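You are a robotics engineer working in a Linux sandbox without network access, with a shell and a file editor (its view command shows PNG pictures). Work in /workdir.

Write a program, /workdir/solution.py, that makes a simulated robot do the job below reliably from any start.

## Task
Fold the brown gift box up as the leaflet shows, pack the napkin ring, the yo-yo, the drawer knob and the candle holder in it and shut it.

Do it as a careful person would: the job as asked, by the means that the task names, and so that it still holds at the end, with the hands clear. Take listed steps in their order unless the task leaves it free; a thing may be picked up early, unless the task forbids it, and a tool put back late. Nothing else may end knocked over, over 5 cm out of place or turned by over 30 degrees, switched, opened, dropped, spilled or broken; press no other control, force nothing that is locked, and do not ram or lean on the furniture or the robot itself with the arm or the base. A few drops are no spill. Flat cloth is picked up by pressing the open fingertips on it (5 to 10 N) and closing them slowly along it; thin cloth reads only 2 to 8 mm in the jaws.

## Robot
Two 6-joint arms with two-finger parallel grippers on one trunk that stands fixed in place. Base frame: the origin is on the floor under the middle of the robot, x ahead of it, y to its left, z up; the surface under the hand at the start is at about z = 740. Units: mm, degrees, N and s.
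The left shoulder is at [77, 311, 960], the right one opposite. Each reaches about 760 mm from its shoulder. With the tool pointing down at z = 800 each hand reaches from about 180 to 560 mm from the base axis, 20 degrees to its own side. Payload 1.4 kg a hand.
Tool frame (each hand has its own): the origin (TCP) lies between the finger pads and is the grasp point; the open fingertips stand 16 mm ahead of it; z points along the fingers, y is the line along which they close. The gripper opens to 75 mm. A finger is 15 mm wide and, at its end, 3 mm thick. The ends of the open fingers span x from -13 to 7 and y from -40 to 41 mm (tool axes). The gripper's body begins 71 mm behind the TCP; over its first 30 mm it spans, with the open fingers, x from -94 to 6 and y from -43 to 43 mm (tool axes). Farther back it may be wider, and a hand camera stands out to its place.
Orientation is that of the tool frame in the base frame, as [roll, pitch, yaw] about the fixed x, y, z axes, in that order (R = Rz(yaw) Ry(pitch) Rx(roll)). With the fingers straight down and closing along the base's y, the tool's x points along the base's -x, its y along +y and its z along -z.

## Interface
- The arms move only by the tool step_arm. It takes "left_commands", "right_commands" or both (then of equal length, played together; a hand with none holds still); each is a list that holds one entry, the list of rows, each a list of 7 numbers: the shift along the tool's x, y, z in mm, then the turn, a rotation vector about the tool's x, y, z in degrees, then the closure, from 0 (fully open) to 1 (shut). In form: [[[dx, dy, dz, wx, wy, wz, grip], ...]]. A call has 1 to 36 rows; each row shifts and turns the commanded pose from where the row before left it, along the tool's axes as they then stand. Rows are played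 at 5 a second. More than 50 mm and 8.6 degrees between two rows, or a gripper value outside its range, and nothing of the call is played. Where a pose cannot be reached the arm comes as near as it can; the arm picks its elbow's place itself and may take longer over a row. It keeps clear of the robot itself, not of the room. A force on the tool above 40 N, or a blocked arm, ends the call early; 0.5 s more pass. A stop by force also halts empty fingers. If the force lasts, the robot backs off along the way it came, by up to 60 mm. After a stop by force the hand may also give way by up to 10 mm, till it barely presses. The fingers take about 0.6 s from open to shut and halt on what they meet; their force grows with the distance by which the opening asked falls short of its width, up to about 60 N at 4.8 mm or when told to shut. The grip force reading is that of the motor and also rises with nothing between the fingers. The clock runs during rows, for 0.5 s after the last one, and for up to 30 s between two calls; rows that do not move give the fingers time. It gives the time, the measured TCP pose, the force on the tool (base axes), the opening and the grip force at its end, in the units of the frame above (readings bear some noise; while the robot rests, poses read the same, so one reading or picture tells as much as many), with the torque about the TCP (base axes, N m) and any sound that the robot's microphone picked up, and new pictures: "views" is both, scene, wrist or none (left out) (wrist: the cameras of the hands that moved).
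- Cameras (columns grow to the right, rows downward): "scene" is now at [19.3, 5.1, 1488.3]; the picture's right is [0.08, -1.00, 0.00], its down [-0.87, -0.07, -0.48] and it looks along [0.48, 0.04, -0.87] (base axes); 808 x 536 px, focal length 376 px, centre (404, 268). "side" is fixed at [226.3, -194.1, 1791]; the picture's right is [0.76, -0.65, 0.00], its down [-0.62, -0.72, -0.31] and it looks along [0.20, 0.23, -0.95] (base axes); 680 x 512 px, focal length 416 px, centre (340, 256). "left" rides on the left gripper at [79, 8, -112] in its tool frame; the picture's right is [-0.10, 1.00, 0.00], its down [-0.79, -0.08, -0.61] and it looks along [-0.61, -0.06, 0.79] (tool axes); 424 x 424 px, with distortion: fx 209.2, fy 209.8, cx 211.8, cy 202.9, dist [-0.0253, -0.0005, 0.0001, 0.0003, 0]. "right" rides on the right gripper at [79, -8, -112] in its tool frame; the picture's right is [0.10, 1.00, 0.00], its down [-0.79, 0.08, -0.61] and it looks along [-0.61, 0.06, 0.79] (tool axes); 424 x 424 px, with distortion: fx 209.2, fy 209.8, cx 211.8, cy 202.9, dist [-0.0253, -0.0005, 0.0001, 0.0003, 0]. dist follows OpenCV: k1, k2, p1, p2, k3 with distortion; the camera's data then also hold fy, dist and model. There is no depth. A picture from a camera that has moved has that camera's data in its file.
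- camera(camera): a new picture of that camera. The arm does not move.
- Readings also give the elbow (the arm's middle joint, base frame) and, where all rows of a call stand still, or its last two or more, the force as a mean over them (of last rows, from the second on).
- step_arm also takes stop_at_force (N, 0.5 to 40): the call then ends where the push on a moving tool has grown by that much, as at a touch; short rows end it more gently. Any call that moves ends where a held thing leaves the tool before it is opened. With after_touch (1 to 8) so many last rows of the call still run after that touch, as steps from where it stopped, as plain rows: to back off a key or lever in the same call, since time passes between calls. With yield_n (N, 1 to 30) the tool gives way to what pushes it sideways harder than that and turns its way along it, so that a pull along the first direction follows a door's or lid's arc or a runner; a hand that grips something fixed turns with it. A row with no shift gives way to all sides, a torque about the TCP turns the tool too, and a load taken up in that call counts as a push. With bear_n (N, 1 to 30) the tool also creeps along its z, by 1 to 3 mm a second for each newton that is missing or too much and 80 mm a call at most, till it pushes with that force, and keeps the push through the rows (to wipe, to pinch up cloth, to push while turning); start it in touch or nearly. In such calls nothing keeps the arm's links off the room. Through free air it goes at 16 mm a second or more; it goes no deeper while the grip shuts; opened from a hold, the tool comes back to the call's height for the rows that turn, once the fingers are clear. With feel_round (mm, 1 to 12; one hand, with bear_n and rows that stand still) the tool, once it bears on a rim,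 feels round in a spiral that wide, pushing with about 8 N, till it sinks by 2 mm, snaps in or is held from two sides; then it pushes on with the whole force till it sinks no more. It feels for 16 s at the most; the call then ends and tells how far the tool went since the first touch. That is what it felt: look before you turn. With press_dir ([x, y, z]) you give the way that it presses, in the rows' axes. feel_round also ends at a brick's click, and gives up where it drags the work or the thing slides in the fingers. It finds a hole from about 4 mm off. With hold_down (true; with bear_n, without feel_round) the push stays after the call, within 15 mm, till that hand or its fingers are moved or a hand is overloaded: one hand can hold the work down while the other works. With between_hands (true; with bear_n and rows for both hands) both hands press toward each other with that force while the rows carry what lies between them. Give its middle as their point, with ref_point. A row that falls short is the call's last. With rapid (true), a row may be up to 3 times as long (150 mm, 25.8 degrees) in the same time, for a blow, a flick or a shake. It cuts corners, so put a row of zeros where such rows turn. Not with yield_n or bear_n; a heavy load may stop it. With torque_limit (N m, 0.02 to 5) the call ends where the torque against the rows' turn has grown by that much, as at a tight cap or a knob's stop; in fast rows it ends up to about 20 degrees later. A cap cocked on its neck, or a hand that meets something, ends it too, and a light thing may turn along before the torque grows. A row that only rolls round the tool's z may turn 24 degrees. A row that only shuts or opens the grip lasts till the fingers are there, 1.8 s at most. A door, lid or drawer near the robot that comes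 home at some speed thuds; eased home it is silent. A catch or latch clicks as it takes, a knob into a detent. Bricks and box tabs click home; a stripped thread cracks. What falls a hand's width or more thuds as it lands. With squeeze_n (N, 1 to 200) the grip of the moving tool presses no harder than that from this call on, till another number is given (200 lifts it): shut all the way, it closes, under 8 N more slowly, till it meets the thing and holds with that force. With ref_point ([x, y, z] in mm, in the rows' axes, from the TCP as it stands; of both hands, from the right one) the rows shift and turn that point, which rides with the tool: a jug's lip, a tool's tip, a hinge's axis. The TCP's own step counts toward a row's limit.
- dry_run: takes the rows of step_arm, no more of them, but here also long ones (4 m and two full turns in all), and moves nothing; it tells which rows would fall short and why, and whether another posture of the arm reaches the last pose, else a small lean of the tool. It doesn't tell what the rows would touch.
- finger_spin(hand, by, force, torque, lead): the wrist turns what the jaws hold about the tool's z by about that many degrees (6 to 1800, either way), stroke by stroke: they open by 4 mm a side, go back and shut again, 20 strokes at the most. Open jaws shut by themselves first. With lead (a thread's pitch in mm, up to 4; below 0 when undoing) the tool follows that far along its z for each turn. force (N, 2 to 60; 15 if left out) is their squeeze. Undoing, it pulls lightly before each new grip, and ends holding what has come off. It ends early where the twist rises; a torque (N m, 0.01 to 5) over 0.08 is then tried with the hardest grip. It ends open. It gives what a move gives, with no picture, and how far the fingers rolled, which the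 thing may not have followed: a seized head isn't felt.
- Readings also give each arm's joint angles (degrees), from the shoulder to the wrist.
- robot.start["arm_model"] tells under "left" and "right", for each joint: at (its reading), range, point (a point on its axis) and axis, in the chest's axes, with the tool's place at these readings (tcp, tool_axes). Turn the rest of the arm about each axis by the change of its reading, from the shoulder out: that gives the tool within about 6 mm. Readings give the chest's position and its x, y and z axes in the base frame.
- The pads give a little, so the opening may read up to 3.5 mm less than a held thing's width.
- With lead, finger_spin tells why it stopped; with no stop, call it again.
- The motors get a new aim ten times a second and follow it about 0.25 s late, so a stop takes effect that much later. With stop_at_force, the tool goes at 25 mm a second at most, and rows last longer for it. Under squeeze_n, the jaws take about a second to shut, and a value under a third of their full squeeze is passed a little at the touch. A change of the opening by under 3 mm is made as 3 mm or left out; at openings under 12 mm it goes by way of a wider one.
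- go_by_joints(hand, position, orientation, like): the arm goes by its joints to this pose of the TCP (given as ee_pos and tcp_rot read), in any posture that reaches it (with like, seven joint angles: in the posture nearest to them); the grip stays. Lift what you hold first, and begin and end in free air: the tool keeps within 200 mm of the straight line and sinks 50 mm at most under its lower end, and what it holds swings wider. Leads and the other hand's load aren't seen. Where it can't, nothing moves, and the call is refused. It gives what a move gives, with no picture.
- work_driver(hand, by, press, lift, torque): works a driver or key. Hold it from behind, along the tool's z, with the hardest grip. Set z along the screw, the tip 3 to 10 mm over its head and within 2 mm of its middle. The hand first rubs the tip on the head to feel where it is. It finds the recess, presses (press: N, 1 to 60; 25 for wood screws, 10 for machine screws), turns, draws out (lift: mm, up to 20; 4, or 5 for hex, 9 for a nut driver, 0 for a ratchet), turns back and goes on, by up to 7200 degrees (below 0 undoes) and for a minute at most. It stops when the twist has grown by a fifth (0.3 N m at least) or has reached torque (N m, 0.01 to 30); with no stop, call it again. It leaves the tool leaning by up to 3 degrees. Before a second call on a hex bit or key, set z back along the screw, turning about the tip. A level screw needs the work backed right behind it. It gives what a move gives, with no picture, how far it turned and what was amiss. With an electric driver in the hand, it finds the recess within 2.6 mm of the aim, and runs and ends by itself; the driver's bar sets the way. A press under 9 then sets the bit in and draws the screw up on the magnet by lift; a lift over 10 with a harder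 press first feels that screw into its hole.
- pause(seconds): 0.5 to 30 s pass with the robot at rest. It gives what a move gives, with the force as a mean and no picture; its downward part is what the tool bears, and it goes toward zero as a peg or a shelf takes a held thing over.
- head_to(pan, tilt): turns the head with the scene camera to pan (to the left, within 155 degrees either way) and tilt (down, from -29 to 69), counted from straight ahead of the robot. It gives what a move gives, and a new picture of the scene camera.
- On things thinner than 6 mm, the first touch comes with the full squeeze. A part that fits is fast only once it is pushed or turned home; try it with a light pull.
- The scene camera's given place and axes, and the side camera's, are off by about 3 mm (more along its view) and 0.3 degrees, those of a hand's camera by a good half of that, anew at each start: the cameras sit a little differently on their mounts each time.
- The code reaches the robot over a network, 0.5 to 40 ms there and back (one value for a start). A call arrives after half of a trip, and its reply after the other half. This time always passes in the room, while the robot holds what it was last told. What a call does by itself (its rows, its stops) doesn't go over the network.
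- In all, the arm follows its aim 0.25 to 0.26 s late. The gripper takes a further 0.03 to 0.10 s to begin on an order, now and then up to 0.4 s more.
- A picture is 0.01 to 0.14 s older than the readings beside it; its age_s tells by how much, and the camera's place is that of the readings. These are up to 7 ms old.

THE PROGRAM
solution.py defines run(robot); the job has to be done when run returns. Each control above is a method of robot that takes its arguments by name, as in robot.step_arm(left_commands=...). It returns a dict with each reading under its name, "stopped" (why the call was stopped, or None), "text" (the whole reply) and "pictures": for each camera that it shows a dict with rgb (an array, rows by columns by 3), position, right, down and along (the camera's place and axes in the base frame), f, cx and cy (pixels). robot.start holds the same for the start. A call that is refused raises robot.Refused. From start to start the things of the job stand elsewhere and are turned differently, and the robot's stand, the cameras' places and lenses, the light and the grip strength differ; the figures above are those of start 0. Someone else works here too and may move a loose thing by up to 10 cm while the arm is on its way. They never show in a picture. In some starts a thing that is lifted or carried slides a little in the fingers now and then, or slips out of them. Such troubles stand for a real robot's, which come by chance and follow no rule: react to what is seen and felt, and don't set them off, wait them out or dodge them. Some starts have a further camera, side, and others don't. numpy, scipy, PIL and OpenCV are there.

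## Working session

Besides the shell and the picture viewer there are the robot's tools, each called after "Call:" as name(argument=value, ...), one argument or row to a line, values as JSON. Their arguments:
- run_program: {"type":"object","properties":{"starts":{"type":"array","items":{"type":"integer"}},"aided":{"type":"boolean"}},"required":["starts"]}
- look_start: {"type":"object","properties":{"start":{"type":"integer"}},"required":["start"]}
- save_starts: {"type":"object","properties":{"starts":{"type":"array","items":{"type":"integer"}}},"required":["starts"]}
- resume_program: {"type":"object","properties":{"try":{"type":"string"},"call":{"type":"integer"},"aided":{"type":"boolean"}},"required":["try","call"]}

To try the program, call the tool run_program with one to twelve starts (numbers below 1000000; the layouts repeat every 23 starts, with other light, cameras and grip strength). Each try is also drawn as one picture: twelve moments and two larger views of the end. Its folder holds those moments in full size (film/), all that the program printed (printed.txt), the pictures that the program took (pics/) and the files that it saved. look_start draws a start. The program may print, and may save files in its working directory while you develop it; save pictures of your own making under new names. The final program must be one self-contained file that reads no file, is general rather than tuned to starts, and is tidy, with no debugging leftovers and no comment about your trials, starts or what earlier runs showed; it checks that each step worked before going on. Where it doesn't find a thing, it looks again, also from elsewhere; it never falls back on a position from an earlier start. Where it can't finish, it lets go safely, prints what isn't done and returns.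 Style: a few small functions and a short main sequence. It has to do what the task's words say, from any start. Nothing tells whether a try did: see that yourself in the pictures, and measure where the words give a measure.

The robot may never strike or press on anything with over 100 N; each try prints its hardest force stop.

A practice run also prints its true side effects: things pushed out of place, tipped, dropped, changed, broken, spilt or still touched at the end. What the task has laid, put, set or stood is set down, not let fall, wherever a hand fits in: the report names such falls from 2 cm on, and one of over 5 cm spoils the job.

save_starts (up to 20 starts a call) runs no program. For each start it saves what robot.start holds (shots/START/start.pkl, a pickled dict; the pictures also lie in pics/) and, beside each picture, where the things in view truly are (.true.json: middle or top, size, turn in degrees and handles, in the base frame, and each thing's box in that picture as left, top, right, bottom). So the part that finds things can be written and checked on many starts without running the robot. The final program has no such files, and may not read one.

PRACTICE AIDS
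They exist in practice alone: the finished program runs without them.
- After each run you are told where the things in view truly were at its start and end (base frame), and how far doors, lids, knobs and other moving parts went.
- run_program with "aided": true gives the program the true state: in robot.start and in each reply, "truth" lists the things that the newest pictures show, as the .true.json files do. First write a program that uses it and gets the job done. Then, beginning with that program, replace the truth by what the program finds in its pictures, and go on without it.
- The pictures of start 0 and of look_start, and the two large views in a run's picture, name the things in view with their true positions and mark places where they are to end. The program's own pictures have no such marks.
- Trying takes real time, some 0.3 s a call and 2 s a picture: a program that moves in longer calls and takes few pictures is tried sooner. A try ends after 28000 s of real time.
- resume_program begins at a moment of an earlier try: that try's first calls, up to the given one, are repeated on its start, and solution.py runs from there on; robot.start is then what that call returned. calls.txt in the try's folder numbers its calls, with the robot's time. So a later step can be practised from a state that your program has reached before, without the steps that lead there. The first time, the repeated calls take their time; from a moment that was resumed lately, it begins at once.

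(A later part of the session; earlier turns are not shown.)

```bash
cd /workdir && ls && wc -l src/*.py && cat src/c_task.py
```

```text
__pycache__
ck.sh
dev
fin.sh
lg.sh
mk.sh
pics
rl.sh
runs
shots
sm.py
solution.py
sq.sh
src
src_aided
start0
stats.py
v
vr.sh
  360 src/a_core.py
  333 src/b_eye.py
  496 src/c_task.py
   20 src/d_run.py
   45 src/y_job.py
  106 src/z_dev.py
 1360 total


# ---------------------------------------------------------------- the job

FOLDING_POSE, ROLLING_POSE = Frame(373, -97, -96), Frame(455, -115, -103)
WING_POSE, PACKING_POSE = Frame(310, -60, -86), Frame(340, -5, -180)
WORK_STRIP = (-420, 240)  # the folding needs the table between these y
PARKING = {"left": [(x, y) for y in (285, 380) for x in (430, 350, 270)], "right": [(x, -445) for x in (430, 350, 510, 270)]}
PLACES = {"napkin ring": (11, -17, -54), "yo-yo": (46, 26, 46), "drawer knob": (-44, -21, -62), "candle holder": (-24, 26, -56)}
GRIPS = [(0, 0), (0, 30), (0, -30), *((tilt, 0) for tilt in (10, 20, -10, -20, 30, 40))]  # the tool's lean and turn
LOCKED = {"front wall": 89, "wall top": 85, "inner wall": 94, "left side": 89, "right side": 89,
          "left front ear": 90, "right front ear": 90}
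WALL, HALF_WIDTH, HALF_DEPTH = 45, 91.5, 61.5
FINGER = np.array([(x, y, -up) for up, back, half in ((0, 6, 2.5), (8, 13, 4.2), (16, 20, 6), (24, 27, 9), (32, 34, 12))
                   for x in (6, -back) for y in (half, -half)])  # the shut fingers, from their tip


def xz(v, y=0):
    return np.array([v[0], y, v[1]])


def under(angle, tilt, length, depth=12):
    """Where, out and up from its hinge, a shut fingertip holds a flap at an angle."""
    face = 103 - tilt
    if angle < face:
        return length * cs(angle) + 1.5 * cs(angle - 90) - depth * cs(face) + 2.5 * cs(face - 90) + (0, 1.5)
    return (length - depth) * cs(angle) + 4 * cs(angle - 90) + (0, 1.5)


def grasp(place, height, R, gap=0):
    """The way that has the middle of the jaws at a height over a place."""
    return Way(place + height * Z, R, gap, tip=np.zeros(3))


def fingertip(gap, side=1):
    return np.array([0, side * gap / 2, 16])


class Job(Scene):
    def attempt(self, action, expected=()):
        """Do something, get clear if it goes wrong, and look at what came of it. Tells whether it ran through."""
        smooth = True
        try:
            action()
        except Failed as trouble:
            print("Trouble:", trouble)
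            smooth = False
            self.hands.recover()
        self.look(expected)
        return smooth

    def fold(self, pose, action, expected, tries=3):
        """Work hinges, with the box near a pose, till they are seen to rest near the expected angles."""
        for _ in range(tries):
            self.bring(pose, 30)
            self.attempt(action, expected)
            if all(self.folds[name] > 0.75 * angle - 4 for name, angle in expected.items()):
                return
        raise Failed(f"the {' and '.join(expected)} would not fold")

    def bring(self, pose, slack=12):
        """Clear the table round a pose and move the box there."""
        for _ in range(12):
            strays = [name for name, place in self.things.items() if WORK_STRIP[0] < place[1] < WORK_STRIP[1]]
            if strays:
                self.attempt(partial(self.park, strays[0]))
            elif np.linalg.norm(pose.origin - self.box.origin) < slack and abs(wrap(pose.yaw - self.box.yaw)) < slack / 3:
                return
            else:
                tray = min(self.folds["left side"], self.folds["right side"]) > 45
                self.attempt(partial(self.carry if tray else self.slide, pose))
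        raise Failed("the box could not be brought where the hands can work it")

    def angle(self, side):
        return np.clip(self.folds[side], 65, 92)

    def calibrate(self):
        """Let each hand's camera see the flat blank, to learn where the hand truly is."""
        for hand, arm in self.hands.arm.items():
            for _ in range(3):
                box, views = self.box, list(arm.views)
                centre = Frame(*np.clip(box.origin[:2], (390, -150), (410, 80)), -90).side(hand)
                for at, R in (((90, -80, 140), tool(-100, -30, 15)), ((100, -70, 90), tool(-70, 0, 25)),
                              ((100, 60, 100), tool(-60, 0, 40)), ((60, -20, 100), tool(-10, -90, 20))):
                    self.hands.move(hand, [centre.way(at, R)])
                    refine(arm, self.picture(hand), box)
                self.look()
                if len(arm.views) > len(views) and np.linalg.norm(self.box.origin - box.origin) < 3:
                    break
                arm.views = views

    def hold(self, hand, way, force=16):
        """Press the card down with the shut fingertips."""
        self.hands.travel(hand, way._replace(at=way.at + 20 * Z))
        self.hands.touch(hand, way, force)

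    def slide(self, goal):
        """Slide and turn the flat blank toward a pose, under a fingertip of each hand."""
        start, shift, ways = self.box.origin, goal.origin - self.box.origin, {}
        turn = np.clip((goal.yaw - self.box.yaw + 135) % 360 - 135, -50, 50)
        for hand, s in SIDE.items():
            points = [start + u * shift + rot(Z, (u - 0.5) * turn) @ (0, 112 * s, 3) for u in np.linspace(0, 1, 31)]
            R = self.hands.arm[hand].choose(lambda R: [Way(p, R) for p in points[::10]],
                       [tool(180 - s * aside, 110 * s, tilt) for aside in (0, 60, 120) for tilt in (20, 32, 45)])
            self.hold(hand, Way(points[0], R), 10)
            ways[hand] = [Way(b, R, 0, 6.5 * (b - a) / np.linalg.norm(b - a) - 10 * Z) for a, b in zip(points, points[1:])]
        self.hands.play({hand: each[:1] for hand, each in ways.items()}, 12, 0)
        self.hands.play(ways, 12)
        self.hands.steer({hand: each[-1:] for hand, each in ways.items()})

    def crease_side(self, hand):
        """Start a side's fold: one hand holds it down while the other lifts the blank by its far edge."""
        lifter, hands = OTHER[hand], self.hands
        self.hold(hand, self.box.side(hand).way((114, 0, 3), tool(-90, 0, 25)))
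        hinge, span = self.box.side(lifter).sub(-HALF_WIDTH, 0), 2 * HALF_WIDTH + WALL

        def way(at, push=(0, 0)):
            return hinge.way(xz(at), tool(-90, 0, 12), 30, xz(push), fingertip(30, -1))

        def arc(angles):
            return [way((span - 3) * cs(a), -6 * cs(a)) for a in angles]

        hands.travel(lifter, way((span + 14, 20)))
        hands.touch(lifter, way((span + 12, 0)), 6)
        hands.move(lifter, [way((span, 0), (-10, -6)), way((span - 2, 0), (-8, -3))], 4)
        hands.move(lifter, arc(range(0, 46, 5)), 8)
        hands.move(lifter, arc(range(45, 9, -5)) + [way((span - 3) * cs(8), (-2, 0)), way((span + 25, 25))], 12)

    def sweep(self, hand, hinge, R, length, start, top):
        """Fold a flap over to an angle with the finger that is under it, and ease it back."""
        def arc(angle, force):
            return hinge.way(xz(under(angle, 42, length)), R, 0, xz(force * cs(angle + 90)))

        force = self.hands.crank(hand, arc, start, top)
        back = [arc(a, force * max(a - top + 50, 0) / 50) for a in range(top, 70, -10)]
        self.hands.move(hand, [*back, hinge.way((length, 0, 55), R)], 8)

    def fold_side(self, hand):
        self.hold(OTHER[hand], self.box.side(OTHER[hand]).way((10, 0, 3), tool(-90, 0, 25)))
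        hinge, R = self.box.side(hand).sub(HALF_WIDTH, 0), tool(-90, 0, 40)
        self.hands.travel(hand, hinge.way((69, 0, 15), R))
        self.hands.move(hand, [hinge.way((x, 0, 2), R) for x in (57, 41)], 10)
        self.sweep(hand, hinge, R, WALL, 20, 152)

    def fold_ears(self, hand):
        self.hold(OTHER[hand], self.box.side(OTHER[hand]).way((25, 0, 3), tool(-90, 0, 25)))
        frame, lean = self.box.side(hand), rot(Y, 93 - self.angle(hand + " side"))
        if self.folds[hand + " back ear"] < 70:
            self.push_ear(hand, frame, lean, tool(-90, -90, 6))
        if self.folds[hand + " front ear"] < 70:
            self.push_ear(hand, frame.sub(0, 0, 0, -1), lean, tool(-15, -90, 8))

    def push_ear(self, hand, frame, lean, upright):
        """Push an ear round with a finger, low at first so that the side does not give way instead."""
        def way(angle, off=0, lift=0):
            turn, share = lean @ rot(Z, angle), np.clip(angle / 95, 0, 1) ** 2
            R, height, ahead = rot(Y, 37 - 12 * share) @ upright, 11 + 18 * share, -turn @ X
            hull = FINGER @ R.T
            off += 1.5 + (hull[hull @ lean @ Z < 46 - height] @ ahead).max()
            at = (HALF_WIDTH, 58.2, 1.5 + lift) + turn @ (off, 42 - 4 * share, height)
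            return frame.way(at, R, 0, np.clip(angle / 30, 0, 2.5) * ahead * (lift == 0))

        self.hands.travel(hand, way(-25, 8, 4))
        self.hands.move(hand, [way(a) for a in range(-20, 161, 10)], 6)
        self.hands.move(hand, [way(a, 2, 1) for a in range(160, 79, -20)] + [way(80, 6, 50)], 12)

    def pinch(self, hand, way, gap=36):
        """Take hold of a standing wall."""
        self.hands.travel(hand, way._replace(at=way.at - 50 * way.R[:, 2], gap=gap))
        self.hands.hover(hand, way._replace(gap=gap), 15)
        self.hands.move(hand, [way], wait=5)

    def side_grip(self, wall, y, lean):
        """The point and the tool's axes for pinching a side that stands at an angle, leant toward the front."""
        return xz((HALF_WIDTH, 1.5) + 16 * cs(wall), y), rot(Y, 90 - wall) @ tool(-90, -90, lean)

    def hold_side(self, hand):
        """Pinch a side, set it upright and press the tray down by it."""
        frame = self.box.side(hand)
        self.pinch(hand, frame.way(*self.side_grip(self.angle(hand + " side"), 15, 9)))
        self.hands.move(hand, [frame.way(*self.side_grip(91, 15, 9), 0, -14 * Z)], 5)

    def nudge_side(self, hand):
        """Push a side upright, so that its ears come down level."""
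        out, against = (self.box.side(hand).way((x, -30, 33), tool(-90, -50, 35), 0, -push * X) for x, push in ((122, 0), (93, 2)))
        self.hands.travel(hand, out)
        self.hands.move(hand, [against, against, out], 6)

    def by_a_side(self, plan, leans):
        """Pinch a side with whichever hand and lean reach best, and go along plan(side, lean)."""
        def strain(option):
            ways = plan(*option[1:])
            return self.hands.arm[option[0]].strain([backed(ways[0], 50), *ways])

        options = [(hand, side, lean) for lean in leans for side in ("right", "left") for hand in (side, OTHER[side])]
        hand, *grip = min(options, key=strain)
        ways = plan(*grip)
        self.pinch(hand, ways[0])
        self.hands.move(hand, ways, 6)
        self.hands.let_go(hand)

    def crease_end(self, end):
        """Start the fold of the front or back wall by tipping the tray onto it."""
        pivot = np.array([0, end * HALF_DEPTH, 0])

        def plan(side, lean):
            at, R = self.side_grip(self.angle(side + " side"), end * 25, lean)
            return [self.box.side(side).way(pivot + rot(X, -end * a) @ (at - pivot), rot(X, -end * a) @ R, 0,
                                            -min(a / 3, 7) * Z) for a in (*range(0, 56, 7), *range(56, -1, -7))]

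        self.by_a_side(plan, (40, 30, 20, 10) if end > 0 else (-22, -10, 0))

    def carry(self, place):
        """Slide the tray to a place."""
        start = self.box
        shift, turn = (place.origin - start.origin)[:2], wrap(place.yaw - start.yaw)

        def plan(side, lean):
            grip = self.side_grip(self.angle(side + " side"), 0, lean)
            return [Frame(*(start.origin[:2] + u * shift), start.yaw + u * turn).side(side).way(*grip, 0, -2 * (u > 0) * Z)
                    for u in np.linspace(0, 1, 9)]

        self.by_a_side(plan, (9, 20, 0, -10))

    def at_front(self, at, tilt, gap=0, push=(0, 0), finger=-1):
        """The left hand's inner (-1) or outer fingertip, so far out and up from the front wall's hinge."""
        hinge = self.box.side("left").sub(55, -HALF_DEPTH, -90)
        return hinge.way(xz(at), rot(X, -22) @ tool(90, 0, tilt), gap, xz(push), fingertip(gap, finger))

    def curl_front(self):
        """Raise the front wall by the inner wall, and roll that over the ears."""
        def behind(wall, roll, force):
            tilt = np.interp(wall + roll, (70, 105, 150), (28, 10, 0))
            at = WALL * cs(wall) + 7 * cs(wall + min(0.8 * roll, 90)) + under(wall + roll, tilt, 44, 13)
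            return self.at_front(at, tilt, np.clip((roll - 55) * 1.6, 0, 52), force * cs(wall + roll + 90))

        self.hands.travel("left", self.at_front((112, 12), 28))
        self.hands.move("left", [self.at_front((80, 12), 28)], 10)
        self.hands.move("left", [behind(a, a / 6, a / 30) for a in range(25, 91, 5)], 6)
        self.folds.update({"wall top": 55, "inner wall": 50})
        self.hands.move("left", [behind(90, a, 5.5) for a in range(15, 146, 5)], 5)

    def curl_again(self):
        """Take a curled front wall between the fingers: one sets it upright, the other turns the inner wall down."""
        def astride(wall, height, tilt, gap):
            push = 3 * cs(wall + 90) + (0, (gap - 75) / 10)
            return self.at_front(height * cs(wall) + 1.5 * cs(wall - 90) + (0, 1.5), tilt, gap, push, 1)

        wall = np.clip(self.folds["front wall"], 30, 90)
        self.hands.travel("left", self.at_front((WALL * cs(wall)[0] + 16, 22), 40, 75, finger=1))
        self.hands.move("left", [astride(a, 34, 40, 75) for a in np.linspace(wall, 92, 8)], 6)
        self.hands.move("left", [astride(92, 36 - 22 * u, 35 - 35 * u, 60 - 34 * u) for u in np.linspace(0, 1, 9)], 5)

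    def roll_front(self):
        """Roll the front wall over the ears, pinch it double as low as the fingers go and press the tabs home."""
        hands, low = self.hands, self.at_front((-21, 10), 0, 26, (0, -1))
        self.hold_side("right")
        self.nudge_side("left")
        self.curl_again() if self.folds["wall top"] else self.curl_front()
        if hands.arm["left"].error() @ self.box.R @ Y < -14:
            raise Failed("the inner wall is caught on an ear")
        hands.steer({"left": [low]})
        hands.move("left", [low])
        hands.let_go("right")
        hands.move("left", [self.at_front((-8, 10), 0, 8, (0, -1))], wait=6)
        self.press_tabs("left", "right")

    def press_tabs(self, hand, presser):
        """Bear on the wall's top while the hand that pinches it works the tabs over their slots."""
        hands, arm = self.hands, self.hands.arm[hand]
        pinch = Way(arm.point(), arm.way.R)
        hands.move(hand, [pinch._replace(gap=8)])
        hands.bear(presser, self.box.side(presser).way((55, self.box.local(arm.point())[1] + 3, 50), tool(-90, 0, 25)), 18)
        for gap in (8, 5, 0, 8, 0):
            hands.move(hand, [pinch._replace(gap=gap)] * 6 + [pinch._replace(gap=16)], wait=4)
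            if "click" in hands.heard:
                self.folds.update(LOCKED)
                break
        hands.let_go(hand, 70)

    def fold_flap(self, hand, hinge, press, lean, top):
        """Fold a flap of the raised lid right over: the lid is pressed down till the flap lands on a finger."""
        hands, R = self.hands, rot(Y, 44) @ tool(-90, -90, lean)
        hands.travel(hand, hinge.way((62, 0, 12), R), 100)
        hands.move(hand, [hinge.way((x, 0, 6), R) for x in (50, 29)], 10)
        hands.travel(OTHER[hand], press._replace(at=press.at + 55 * Z), 100)
        hands.move(OTHER[hand], [press._replace(push=-4 * Z)], 6, wait=0)
        hands.touch(OTHER[hand], press, 16)
        self.sweep(hand, hinge, R, 37, 20, top)
        hands.withdraw(hand, 100)
        hands.rise(OTHER[hand], 100)

    def fold_wing(self, hand):
        press = self.box.side(OTHER[hand]).way((10, 155, 3), tool(-80, -35, 28))
        self.fold_flap(hand, self.box.side(hand).sub(87, 168), press, 18, 185)

    def fold_lid_flap(self):
        press = self.box.way((0, 150, 3), tool(0, -90, 30))
        self.fold_flap("right", self.box.sub(0, 220, 90), press, 0, 94)

    def raise_lid(self):
        """Lift the lid from behind, the back wall first, till it leans over the box."""
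        hinge = self.box.sub(15, HALF_DEPTH, 90)

        def behind(wall, lid):
            tilt, depth = np.interp(wall + lid, (90, 150), (40, 16)), np.interp(wall + lid, (75, 125), (22, 56))
            at = WALL * cs(wall) + under(wall + lid, tilt, 113.5, depth)
            return hinge.way(xz(at), tool(-90, 0, tilt), 0, xz(depth / 20 * cs(wall + lid + 90)))

        self.hands.travel("right", hinge.way((185, 0, 14), tool(-90, 0, 40)), 130)
        self.hands.move("right", [hinge.way((165, 0, 12), tool(-90, 0, 40))], 10)
        self.hands.move("right", [behind(a, a / 5) for a in range(20, 91, 5)], 10)
        self.hands.move("right", [behind(90, a) for a in range(20, 61, 5)], 5)

    def on_lid(self, lid, span, push=(0, 0)):
        """One fingertip is on the lid's middle, the other is so far ahead along it and so deep under its face."""
        gap, at = np.hypot(*span), (1, WALL + 1.5) + 59 * cs(lid + 90) + 1.5 * cs(lid)
        R = tool(-90, 0, 90 - lid - azimuth(span))
        return self.box.sub(15, HALF_DEPTH, 90).way(xz(at), R, gap, xz(push), fingertip(gap, -1))

    def tuck_flap(self):
        """Hook the leading finger over the lid's flap and lead that in behind the front wall."""
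        def hooked(lid, flap):
            push = (flap - 52) / 12 * cs(lid - 77) + cs(lid + 193)
            return self.on_lid(lid, (54.5, 1.5) + 26 * cs(flap) + 1.5 * cs(flap - 90), push)

        self.hands.move("right", [self.on_lid(57, gap * cs(10), (-1, -1)) for gap in range(15, 73, 8)], 5)
        self.hands.move("right", [hooked(57, a) for a in range(52, 100, 10)], 5)
        self.hands.steer({"right": [hooked(a, 112) for a in (58, 64, 70, 75)]}, 3)
        unhook = [self.on_lid(75 + 5 * u, (48 + 26 * u, 26 - 20 * u), (0, -2 - 2 * u)) for u in np.linspace(0, 1, 6)]
        self.hands.move("right", unhook, 4)

    def shut(self):
        """Tuck the lid's flap in, unless it is in already, while the left hand holds the box; then press the lid home."""
        hands, anchor = self.hands, self.box.way((-18, -54, 50), tool(0, -85, 66))
        if self.folds["lid"] < 70:
            hands.bear("left", anchor, 20)
            self.raise_lid()
            self.tuck_flap()
            hands.move("left", [anchor, anchor._replace(at=self.box.at(-18, -95, 58))], 8)
        else:
            hands.travel("right", self.on_lid(70, (74, -10)), 130)
        hands.steer({"right": [self.on_lid(a, (74, -10), (0, -3)) for a in (86, 92)]})
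        hands.rise("right", 100)

    def sight(self, hand, place, R):
        """Where exactly the hand's camera shows the thing that should be at a place on the table."""
        self.hands.travel(hand, grasp(np.maximum(place, (255, -np.inf, 0)), 75, R, 75), 100)
        seen = ThingView(self.picture(hand), place[:2] - 150, place[:2] + 150).on_table(self.box, self.folds)
        for each in seen.values():
            if np.linalg.norm(each - place) < 25:
                return each
        raise Failed("a thing is no longer where it was")

    def pick(self, hand, place, R):
        hands = self.hands
        hands.hover(hand, grasp(place, 52, R, 75), 20)
        hands.hover(hand, grasp(place, 22, R, 75), 15)
        hands.move(hand, [grasp(place, 22, R)], wait=5, squeeze_n=30)
        if not 15 < hands.arm[hand].width < 60:
            raise Failed("the jaws missed a thing")

    def put(self, hand, place, R, height):
        """Set the held thing down from a height, and go back up."""
        hands = self.hands
        hands.hover(hand, grasp(place, height, R), 20)
        hands.hover(hand, grasp(place, 52, R), 10)
        hands.hover(hand, grasp(place, 25, R), 10)
        hands.move(hand, [grasp(place, 21, R)._replace(push=-2 * Z)], 5)
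        hands.move(hand, [grasp(place, 21, R), grasp(place, 21, R, hands.arm[hand].width + 12)], wait=4, squeeze_n=200)
        hands.rise(hand, height)

    def move_thing(self, hand, start, R, route, goal, R_goal, height):
        """Carry a thing low along a route, then at a height to its goal; if that fails, put it back."""
        self.pick(hand, start, R)
        try:
            route = [grasp(start, 64, R), *(grasp(place, 64, R_goal) for place in route)]
            self.hands.move(hand, [*route, grasp(route[-1].at, height - 64, route[-1].R)], 25, wait=0)
            self.put(hand, goal, R_goal, height)
        except Failed:
            if self.hands.arm[hand].width > 15 and self.hands.arm[hand].way.gap == 0:
                self.hands.rise(hand, 120)
                self.put(hand, start, R, 120)
            raise

    def park(self, name):
        """Move a thing out of the way of the folding, to where its hand can take it from straight above."""
        start = self.things[name]
        hand = "left" if start[1] > self.box.origin[1] else "right"
        spots = [np.r_[spot, TABLE] for spot in PARKING[hand]]
        spots = [spot for spot in spots if self.table.vacancy(spot) == max(map(self.table.vacancy, spots))]

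        def lean(place, tilt, turn):
            heading = azimuth((60, 300 * SIDE[hand]) - place[:2]) if tilt > 0 else 180 - SIDE[hand] * turn
            return tool(heading, heading, tilt)

        def plan(option):
            return [grasp(place, z, lean(place, *option[1:])) for place in (start, option[0]) for z in (22, 64, 100)]

        goal, *grip = self.hands.arm[hand].choose(plan, [(spot, *grip) for grip in GRIPS for spot in spots])
        height = 64 if self.folds["left side"] < 45 else 115
        R = lean(start, *grip)
        self.move_thing(hand, self.sight(hand, start, R), R, [], goal, lean(goal, *grip), height)

    def pack(self, name):
        """Put a thing in its place in the box, going round the open lid."""
        start, (x, y, heading) = self.find(name), PLACES[name]
        hand = "left" if start[1] > self.box.origin[1] else "right"
        arm, R_goal = self.hands.arm[hand], self.box.R @ tool(heading)

        def plan(R):
            return [grasp(start, z, R) for z in (22, 100)]

        R = arm.choose(plan, [tool(180 - SIDE[hand] * turn) for turn in (0, 30, -30, 60)])
        if arm.strain(plan(R)) > 6:
            return self.park(name)
        route = [(x, -125)] if hand == "left" else [(-150, min(self.box.local(start)[1], 330)), (-150, y)]
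        route = [self.box.at(*each) for each in route]
        self.move_thing(hand, self.sight(hand, start, R), R, route, self.box.at(x, y, 3), R_goal, 87)

    def repack(self, name, found):
        """Move a thing that has fallen into the box to its place there."""
        (x, y, heading), names = PLACES[name], list(PLACES)
        packed = [PLACES[each][:2] for each in names[:names.index(name)]]

        def clearance(turn):
            tips = found + np.outer((-40, 40), cs(turn + 90))
            return min([((HALF_WIDTH, HALF_DEPTH) - abs(tips)).min(),
                        *(np.linalg.norm(tips - other, axis=1).min() - 24 for other in packed)])

        turn = max(range(-90, 90, 10), key=clearance)
        hand, start, R = "left" if turn < 0 else "right", self.box.at(*found, 3), self.box.R @ tool(turn)
        self.hands.travel(hand, grasp(start, 87, R, 75), 110)
        self.move_thing(hand, start, R, [], self.box.at(x, y, 3), self.box.R @ tool(heading), 87)

    # ------------------------------------------------------------ the leaflet's steps

    def lay_out(self):
        self.hands.robot.head_to(pan=GAZES[-1][0], tilt=GAZES[-1][1])
        self.look()
        self.calibrate()
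        for name in PLACES:
            self.find(name)
        self.bring(FOLDING_POSE)
        self.calibrate()

    def raise_sides(self):
        for hand in SIDE:
            self.fold(FOLDING_POSE, partial(self.crease_side, hand), {f"{hand} side": 11})
        for hand in SIDE:
            self.fold(FOLDING_POSE, partial(self.fold_side, hand), {f"{hand} side": 82})

    def turn_ears_in(self):
        for hand in SIDE:
            self.fold(FOLDING_POSE, partial(self.fold_ears, hand),
                      {f"{hand} side": 75, f"{hand} back ear": 86, f"{hand} front ear": 86})
        self.fold(FOLDING_POSE, partial(self.crease_end, 1), {"back wall": 17})

    def lock_front(self):
        self.bring(ROLLING_POSE)
        self.fold(ROLLING_POSE, partial(self.crease_end, -1), {"front wall": 21})
        self.hands.heard = ""
        for _ in range(4):
            self.bring(ROLLING_POSE, 30)
            self.attempt(self.roll_front, {"front wall": 89})
            if "click" in self.hands.heard and self.folds["front wall"] > 65:
                self.folds.update(LOCKED)
                self.loose -= set(LOCKED)
                return
        raise Failed("the inner wall's tabs would not lock")

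    def fold_lid(self):
        self.bring(WING_POSE)
        for hand in SIDE:
            self.fold(WING_POSE, partial(self.fold_wing, hand), {f"{hand} wing": 100})
        self.bring(PACKING_POSE)
        self.fold(PACKING_POSE, self.fold_lid_flap, {"flap": 55})

    def pack_things(self):
        for name, place in PLACES.items():
            before, found = self.edges_inside(), None
            for _ in range(6):
                smooth = self.attempt(partial(self.pack, name) if found is None else partial(self.repack, name, found))
                found = None if name in self.things else self.newcomer(before)
                if found is not None and np.linalg.norm(found - place[:2]) < (25 if smooth else 10):
                    break
            if found is None:
                raise Failed(f"the {name} could not be packed")

    def shut_lid(self):
        for _ in range(4):
            self.attempt(self.shut, {"back wall": 88, "lid": 92})
            if self.folds["back wall"] + self.folds["lid"] > 173:
                return
            self.bring(PACKING_POSE, 45)
        raise Failed("the lid would not stay shut")
```

```bash
cd /workdir && cat src/a_core.py
```

```text
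"""Fold a mailer box from its flat blank, pack four things in it and shut it.

Millimetres, degrees and newtons throughout. The box's own frame has its origin under the
middle of the floor, y toward the lid and z up.
"""
import re
from collections import namedtuple
from contextlib import suppress
from functools import lru_cache, partial

import cv2
import numpy as np
from scipy.ndimage import median_filter
from scipy.optimize import least_squares, linear_sum_assignment
from scipy.spatial.transform import Rotation


class Failed(Exception):
    """A step did not work and could not be put right."""


# ---------------------------------------------------------------- geometry

TABLE = 740.0
X, Y, Z = np.eye(3)
SIDE = {"left": 1, "right": -1}
OTHER = {"left": "right", "right": "left"}


def cs(angle):
    return np.array([np.cos(np.radians(angle)), np.sin(np.radians(angle))])


def azimuth(v):
    return np.degrees(np.arctan2(v[1], v[0]))


def wrap(angle):
    return (angle + 180) % 360 - 180


def rot(axis, angle):
    (x, y, z), (c, s) = axis, cs(angle)
    return c * np.eye(3) + s * np.array([[0, -z, y], [z, 0, -x], [-y, x, 0]]) + (1 - c) * np.outer(axis, axis)


def rotvec(R):
    return Rotation.from_matrix(R).as_rotvec(degrees=True)


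def matrix(v):
    return Rotation.from_rotvec(v, degrees=True).as_matrix()


def tool(heading, toward=0, tilt=0):
    """The tool pointing down with its camera toward one azimuth, then leant toward another."""
    return rot(np.r_[cs(toward + 90), 0], tilt) @ rot(Z, heading) @ np.diag([1.0, -1, -1])


TIP = np.array([0, 0, 16.0])

# The point `tip` of the tool is at `at`, the jaws are `gap` apart and the tool exerts `push`.
Way = namedtuple("Way", "at R gap push tip", defaults=(0, np.zeros(3), TIP))


def backed(way, distance):
    return way._replace(at=way.at - distance * way.R[:, 2])


class Frame:
    """A frame on the table; a mirrored one turns the right hand's moves into the left hand's."""

    def __init__(self, x, y, yaw, mirror=1):
        self.origin, self.yaw, self.mirror = np.array([x, y, TABLE]), yaw, mirror
        self.R = rot(Z, yaw) * (1, mirror, 1)

    def at(self, x, y, z=0):
        return self.origin + self.R @ (x, y, z)

    def local(self, point):
        return (point - self.origin) @ self.R

    def sub(self, x, y, yaw=0, mirror=1):
        return Frame(*self.at(x, y)[:2], self.yaw + self.mirror * yaw, self.mirror * mirror)

    def side(self, hand):
        """This frame, with its x toward the given hand."""
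        return self if hand == "right" else self.sub(0, 0, 180, -1)

    def way(self, at, R, gap=0, push=(0, 0, 0), tip=TIP):
        flip = (1, self.mirror, 1)
        return Way(self.at(*at), self.R @ R * flip, gap, self.R @ push, np.multiply(tip, flip))


# ---------------------------------------------------------------- the arms

JOINT_RANGE = np.array([[-148, -88, 14, -88, 2, -118], [173, 118, 175, 88, 178, 118]])
STIFFNESS = np.array([80, 80, 80, 17, 15, 15.0])  # N m / rad
FRICTION = np.array([0.3, 1.2, 0.95, 0.55, 0.7, 0.58])  # how far a joint trails its aim
BACKLASH = np.array([0.25, 0.1, 0, 0.25, 0.2, 0.35])
FLEX = 0.12  # share of a joint's yielding that its reading does not show
HULL = np.array([(88, 0, -120, 30), (-84, 48, -61, 32), (-84, -48, -61, 32), (-19, 28, -47, 55), (-19, -28, -47, 55),
                 (-45, 0, -160, 50), (0, 0, 0, 42)])  # balls round the gripper
BODY = (147, 850)  # the robot's base lies behind this x and below this z


def forward(hand, q):
    s = SIDE[hand]
    R = rot(Z, -s * q[0])
    p = np.array([60, 300 * s, 960]) + R @ (20, 0, 0)
    for bend, link in ((q[1], (0, 0, 264)), (q[2] - 90, (245, 0, 60)), (q[3], (74, 0, 0))):
        R = R @ rot(Y, bend)
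        p = p + R @ link
    R = R @ rot(Z, s * (q[4] - 90)) @ rot(X, -s * q[5])
    return p + R @ (166.3, 0, -44), R @ rot(Y, 90)


def inverse(hand, p, R):
    s = SIDE[hand]
    wrist = p - R @ (44, 0, 166.3) - (60, 300 * s, 960)
    L = rot(Z, -azimuth(wrist)) @ R
    swing, pitch = np.degrees(np.arcsin(L[1, 2])), azimuth((L[0, 2], -L[2, 2]))
    M = (rot(Y, pitch) @ rot(Z, swing)).T @ L
    reach = np.array([np.hypot(*wrist[:2]) - 20, wrist[2]]) - 74 * cs(-pitch)
    a, b, c = 264, np.hypot(245, 60), np.hypot(*reach)
    shoulder, elbow = np.degrees(np.arccos(np.clip(
        [(a * a + c * c - b * b) / (2 * a * c), (a * a + b * b - c * c) / (2 * a * b)], -1, 1)))
    q2, q3 = 90 - azimuth(reach) - shoulder, 180 + azimuth((245, 60)) - elbow
    return np.array([-s * azimuth(wrist), q2, q3, pitch + 90 - q2 - q3, 90 + s * swing,
                     -s * azimuth((-M[2, 0], M[1, 0]))])


def sag(q):
    """How far the joints bend under the arm's weight beyond what they read."""
    upper, fore, wrist = cs(q[1])[1], cs(q[1] + q[2] - 103.8)[0], cs(q[1] + q[2] + q[3] - 90)[0]
    return np.array([0, 0.5 * upper + 0.35 * fore + 0.1 * wrist, 0.3 * fore + 0.09 * wrist, 0.7 * wrist, 0, 0])


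def yielding(hand, q, way):
    """How far each joint's aim must lead for the tool to exert way.push."""
    if not way.push.any():
        return np.zeros(6)
    points = np.array([p + R @ way.tip for p, R in (forward(hand, q + d) for d in np.eye(7, 6) * 0.01)])
    return np.degrees((points[:6] - points[6]) @ way.push / 1000 / np.radians(0.01) / STIFFNESS)


class Arm:
    """Turns true poses of one tool into rows that allow for the joints' offsets, friction and softness."""

    def __init__(self, hand, reading):
        self.hand, self.offset, self.shift, self.views = hand, np.zeros(6), np.zeros(3), []
        self.sense = np.zeros(6)
        self.read(reading)
        self.restart(self.width)

    def read(self, reading):
        R = Rotation.from_euler("xyz", reading[self.hand + "_tcp_rot"], degrees=True).as_matrix()
        self.q = inverse(self.hand, np.array(reading[self.hand + "_ee_pos"]), R)
        self.width = reading[self.hand + "_gripper_width"]

    def restart(self, gap):
        """Go on from where the arm is read, which is now its aim."""
        self.aim, self.lead = self.q, np.zeros(6)
        self.settle()
        self.way = Way(self.point(), self.pose()[1], gap)

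    def bent(self):
        """The true joint angles, but for their offsets."""
        return self.q + sag(self.q) - BACKLASH * self.sense - FLEX * self.lead

    def pose(self):
        p, R = forward(self.hand, self.bent() + self.offset)
        return p + self.shift, R

    def point(self, tip=TIP):
        p, R = self.pose()
        return p + R @ tip

    def error(self):
        return self.point(self.way.tip) - self.way.at

    def joints(self, way):
        q = inverse(self.hand, way.at - way.R @ way.tip - self.shift, way.R) - self.offset
        return q - sag(q)

    def strain(self, ways):
        """How far, in degrees and halves of a millimetre, the worst of the ways intrudes on the margins of the arm's limits."""
        worst = 0
        for way in ways:
            q = self.joints(way)
            for q in (q, q + yielding(self.hand, q, way)):
                p, R = forward(self.hand, q)
                body = np.hypot(*np.maximum((p + HULL[:, :3] @ R.T)[:, ::2] - BODY, 0).T) - HULL[:, 3]
                room = np.r_[q - JOINT_RANGE[0] - (0, 0, 8, 0, 0, 0), JOINT_RANGE[1] - q, body / 2]
                worst = max(worst, np.linalg.norm(np.maximum(10 - room, 0)))
        return worst

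    def choose(self, plan, options):
        """The first option whose ways plan(option) are well within reach, else the one that comes nearest."""
        return min(options, key=lambda option: self.strain(plan(option)))

    def settle(self):
        """Let the next move begin from where the freely hanging arm has come to rest."""
        self.goal = self.q - BACKLASH * self.sense

    def rows(self, way):
        q = self.joints(way)
        self.sense = np.clip(self.sense + (q - self.goal) / 0.15, -1, 1)
        self.goal, self.way, self.lead = q, way, yielding(self.hand, q, way)
        p0, R0 = forward(self.hand, self.aim)
        q = q + (1 + FLEX) * self.lead + (FRICTION + BACKLASH) * self.sense
        self.aim = np.clip(q, JOINT_RANGE[0] + 1, JOINT_RANGE[1] - 1)
        p1, R1 = forward(self.hand, self.aim)
        shift, turn = p1 - p0, rotvec(R0.T @ R1)
        n = int(max(np.linalg.norm(shift) / 49, np.linalg.norm(turn) / 8.4)) + 1
        grip = float(np.clip(1 - way.gap / 75, 0, 1))
        return [[*map(float, shift @ R0 @ matrix(turn * k / n) / n), *map(float, turn / n), grip] for k in range(n)]

    def steps(self, ways, speed):
        """The ways cut into steps of one row each."""
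        last, out = self.way, []
        for way in ways:
            start, turn = last.at + last.R @ (way.tip - last.tip), rotvec(last.R.T @ way.R)
            n = int(max(np.linalg.norm(way.at - start) / speed, np.linalg.norm(turn) / min(speed / 2.5, 7),
                        np.linalg.norm(way.push - last.push) / 3)) + 1
            out += [Way(start + (way.at - start) * u, last.R @ matrix(turn * u), way.gap,
                        last.push + (way.push - last.push) * u, way.tip) for u in np.arange(1, n + 1) / n]
            last = way
        return out


class Hands:
    """Moves the two arms along ways."""

    def __init__(self, robot):
        self.robot, self.arm = robot, {hand: Arm(hand, robot.start) for hand in SIDE}
        self.heard, self.lost = "", set()

    def read(self, reply):
        self.heard += reply["text"]
        for arm in self.arm.values():
            arm.read(reply)

    def play(self, ways, speed=35, wait=2, **limits):
        """Take one hand or both along their ways, at so many millimetres a row."""
        steps = {hand: self.arm[hand].steps(ways[hand], speed) for hand in ways}
        rows = {hand: [row for step in steps[hand] for row in self.arm[hand].rows(step)] for hand in ways}
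        count = max(map(len, rows.values())) + wait
        for each in rows.values():
            each += [[0] * 6 + each[-1][6:]] * (count - len(each))
        for k in range(0, count, 36):
            reply = self.robot.step_arm(**{hand + "_commands": [rows[hand][k:k + 36]] for hand in rows}, **limits)
            self.read(reply)
            if reply["stopped"] or "out of reach" in reply["text"]:
                goals = {hand: self.arm[hand].way for hand in (SIDE if reply["stopped"] else ways)}
                for hand, goal in goals.items():
                    self.arm[hand].restart(goal.gap)
                    self.lost.add(hand)
                emptied = re.search(r"row (\d+) \((\w+) hand\): the held thing left", reply["text"])
                if not emptied or goals[emptied[2]].gap == 0:
                    raise Failed("an arm was stopped")
                done = k + int(emptied[1]) - 1  # the open jaws only brushed the card
                return self.play({hand: steps.get(hand, [])[done:] + [goals[hand]] for hand in goals}, speed, wait, **limits)

    def move(self, hand, ways, speed=35, wait=2, **limits):
        self.play({hand: ways}, speed, wait, **limits)

    def hover(self, hand, way, speed=35):
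        """Go to a way in free air, exactly."""
        arm = self.arm[hand]
        self.move(hand, [way], speed)
        if np.linalg.norm(arm.error()) > 2:
            arm.settle()
            self.move(hand, [way])

    def touch(self, hand, way, force):
        """Come down on a surface and press on it; this tells the tool's true height."""
        arm, pressing = self.arm[hand], way._replace(push=-force * Z)
        self.move(hand, [way._replace(at=way.at - 2 * Z), pressing._replace(at=way.at - 2 * Z)], 8)
        error = way.at[2] - arm.point(way.tip)[2]
        if abs(error) > 12:
            raise Failed(f"the {hand} hand did not come down where it should")
        arm.shift[2] += error
        arm.way, arm.goal = pressing, arm.joints(way)

    def crank(self, hand, path, start, end):
        """Follow path(angle, force) round a hinge, just ahead of the finger and as hard as it takes to keep up."""
        arm, angles, aims, force = self.arm[hand], np.arange(start, end + 1), [start], 3
        points = np.array([path(angle, 0).at for angle in angles])
        while len(aims) < 30 and aims.count(end) < 3:
            reached = angles[np.linalg.norm(points - arm.point(), axis=1).argmin()]
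            force = np.clip(force + 0.09 * (aims[-1] - reached), 1, 12)
            aims.append(np.clip(reached + 15, aims[-1], end))
            self.move(hand, [path(angle, force) for angle in np.linspace(*aims[-2:], 4)[1:]], 5, wait=1)
        return force

    def steer(self, ways, most=8):
        """Follow the ways against a load, adding to their push whatever it takes to stay on them."""
        extra = {hand: np.zeros(3) for hand in ways}
        for step in zip(*ways.values()):
            for _ in range(4):
                self.play({hand: [way._replace(push=way.push + extra[hand])] for hand, way in zip(ways, step)}, 5, 1)
                for hand in ways:
                    extra[hand] -= 0.18 * self.arm[hand].error()
                    extra[hand] *= most / max(np.linalg.norm(extra[hand]), most)
                if all(np.linalg.norm(self.arm[hand].error()) < 3 for hand in ways):
                    break

    def bear(self, hand, way, force):
        """Set a fingertip down on a narrow place and press on it."""
        self.travel(hand, way._replace(at=way.at + 20 * Z), 100)
        self.steer({hand: [way._replace(at=way.at + 6 * Z), way._replace(push=-6 * Z)]})
        self.move(hand, [way._replace(push=-force * Z)])

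    def rise(self, hand, height=75):
        """Stop pushing and go straight up to a height above the table."""
        arm = self.arm[hand]
        free = arm.way._replace(push=np.zeros(3))
        if free.at[2] < TABLE + height - 1 or arm.way.push.any():
            self.move(hand, [free, free._replace(at=np.r_[free.at[:2], max(TABLE + height, free.at[2])])], 15)

    def travel(self, hand, way, height=75):
        """Go up, over to above the way, and down to it."""
        self.rise(hand, height)
        if way.at[2] < TABLE + height:
            self.move(hand, [way._replace(at=np.r_[way.at[:2], TABLE + height])], wait=0)
        self.hover(hand, way, 20)

    def let_go(self, hand, gap=30):
        """Stop pushing, open the jaws and draw them back along the fingers."""
        way = self.arm[hand].way._replace(push=np.zeros(3))
        self.move(hand, [way] * 5 + [way._replace(gap=gap)] * 4 + [backed(way._replace(gap=gap), 50)], 15, squeeze_n=200)

    def withdraw(self, hand, height=75):
        """Leave the work to the other hand and the cameras."""
        arm = self.arm[hand]
        away = Way(np.array([310, 420 * SIDE[hand], TABLE + 180]), tool(180), arm.way.gap)
        if np.linalg.norm(arm.way.at - away.at) > 1:
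            self.rise(hand, height)
            self.move(hand, [away])
        if hand in self.lost:
            p, R = forward(hand, arm.aim)
            self.read(self.robot.go_by_joints(hand=hand, position=p.tolist(),
                                              orientation=Rotation.from_matrix(R).as_euler("xyz", degrees=True).tolist()))
            self.lost.remove(hand)

    def clear(self):
        """Take both hands away, the one that holds the card last."""
        for hand in sorted(SIDE, key=lambda hand: self.arm[hand].way.push.any()):
            self.withdraw(hand)

    def recover(self):
        """After a mishap: let go of whatever is held, back off and take the hands away."""
        for _ in range(3):
            with suppress(Failed):
                for hand, arm in self.arm.items():
                    if arm.point()[2] < TABLE + 100:
                        self.let_go(hand, 70 if arm.way.gap else np.clip(arm.width + 12, 15, 75))
                return self.clear()
        raise Failed("the hands cannot get clear")
```

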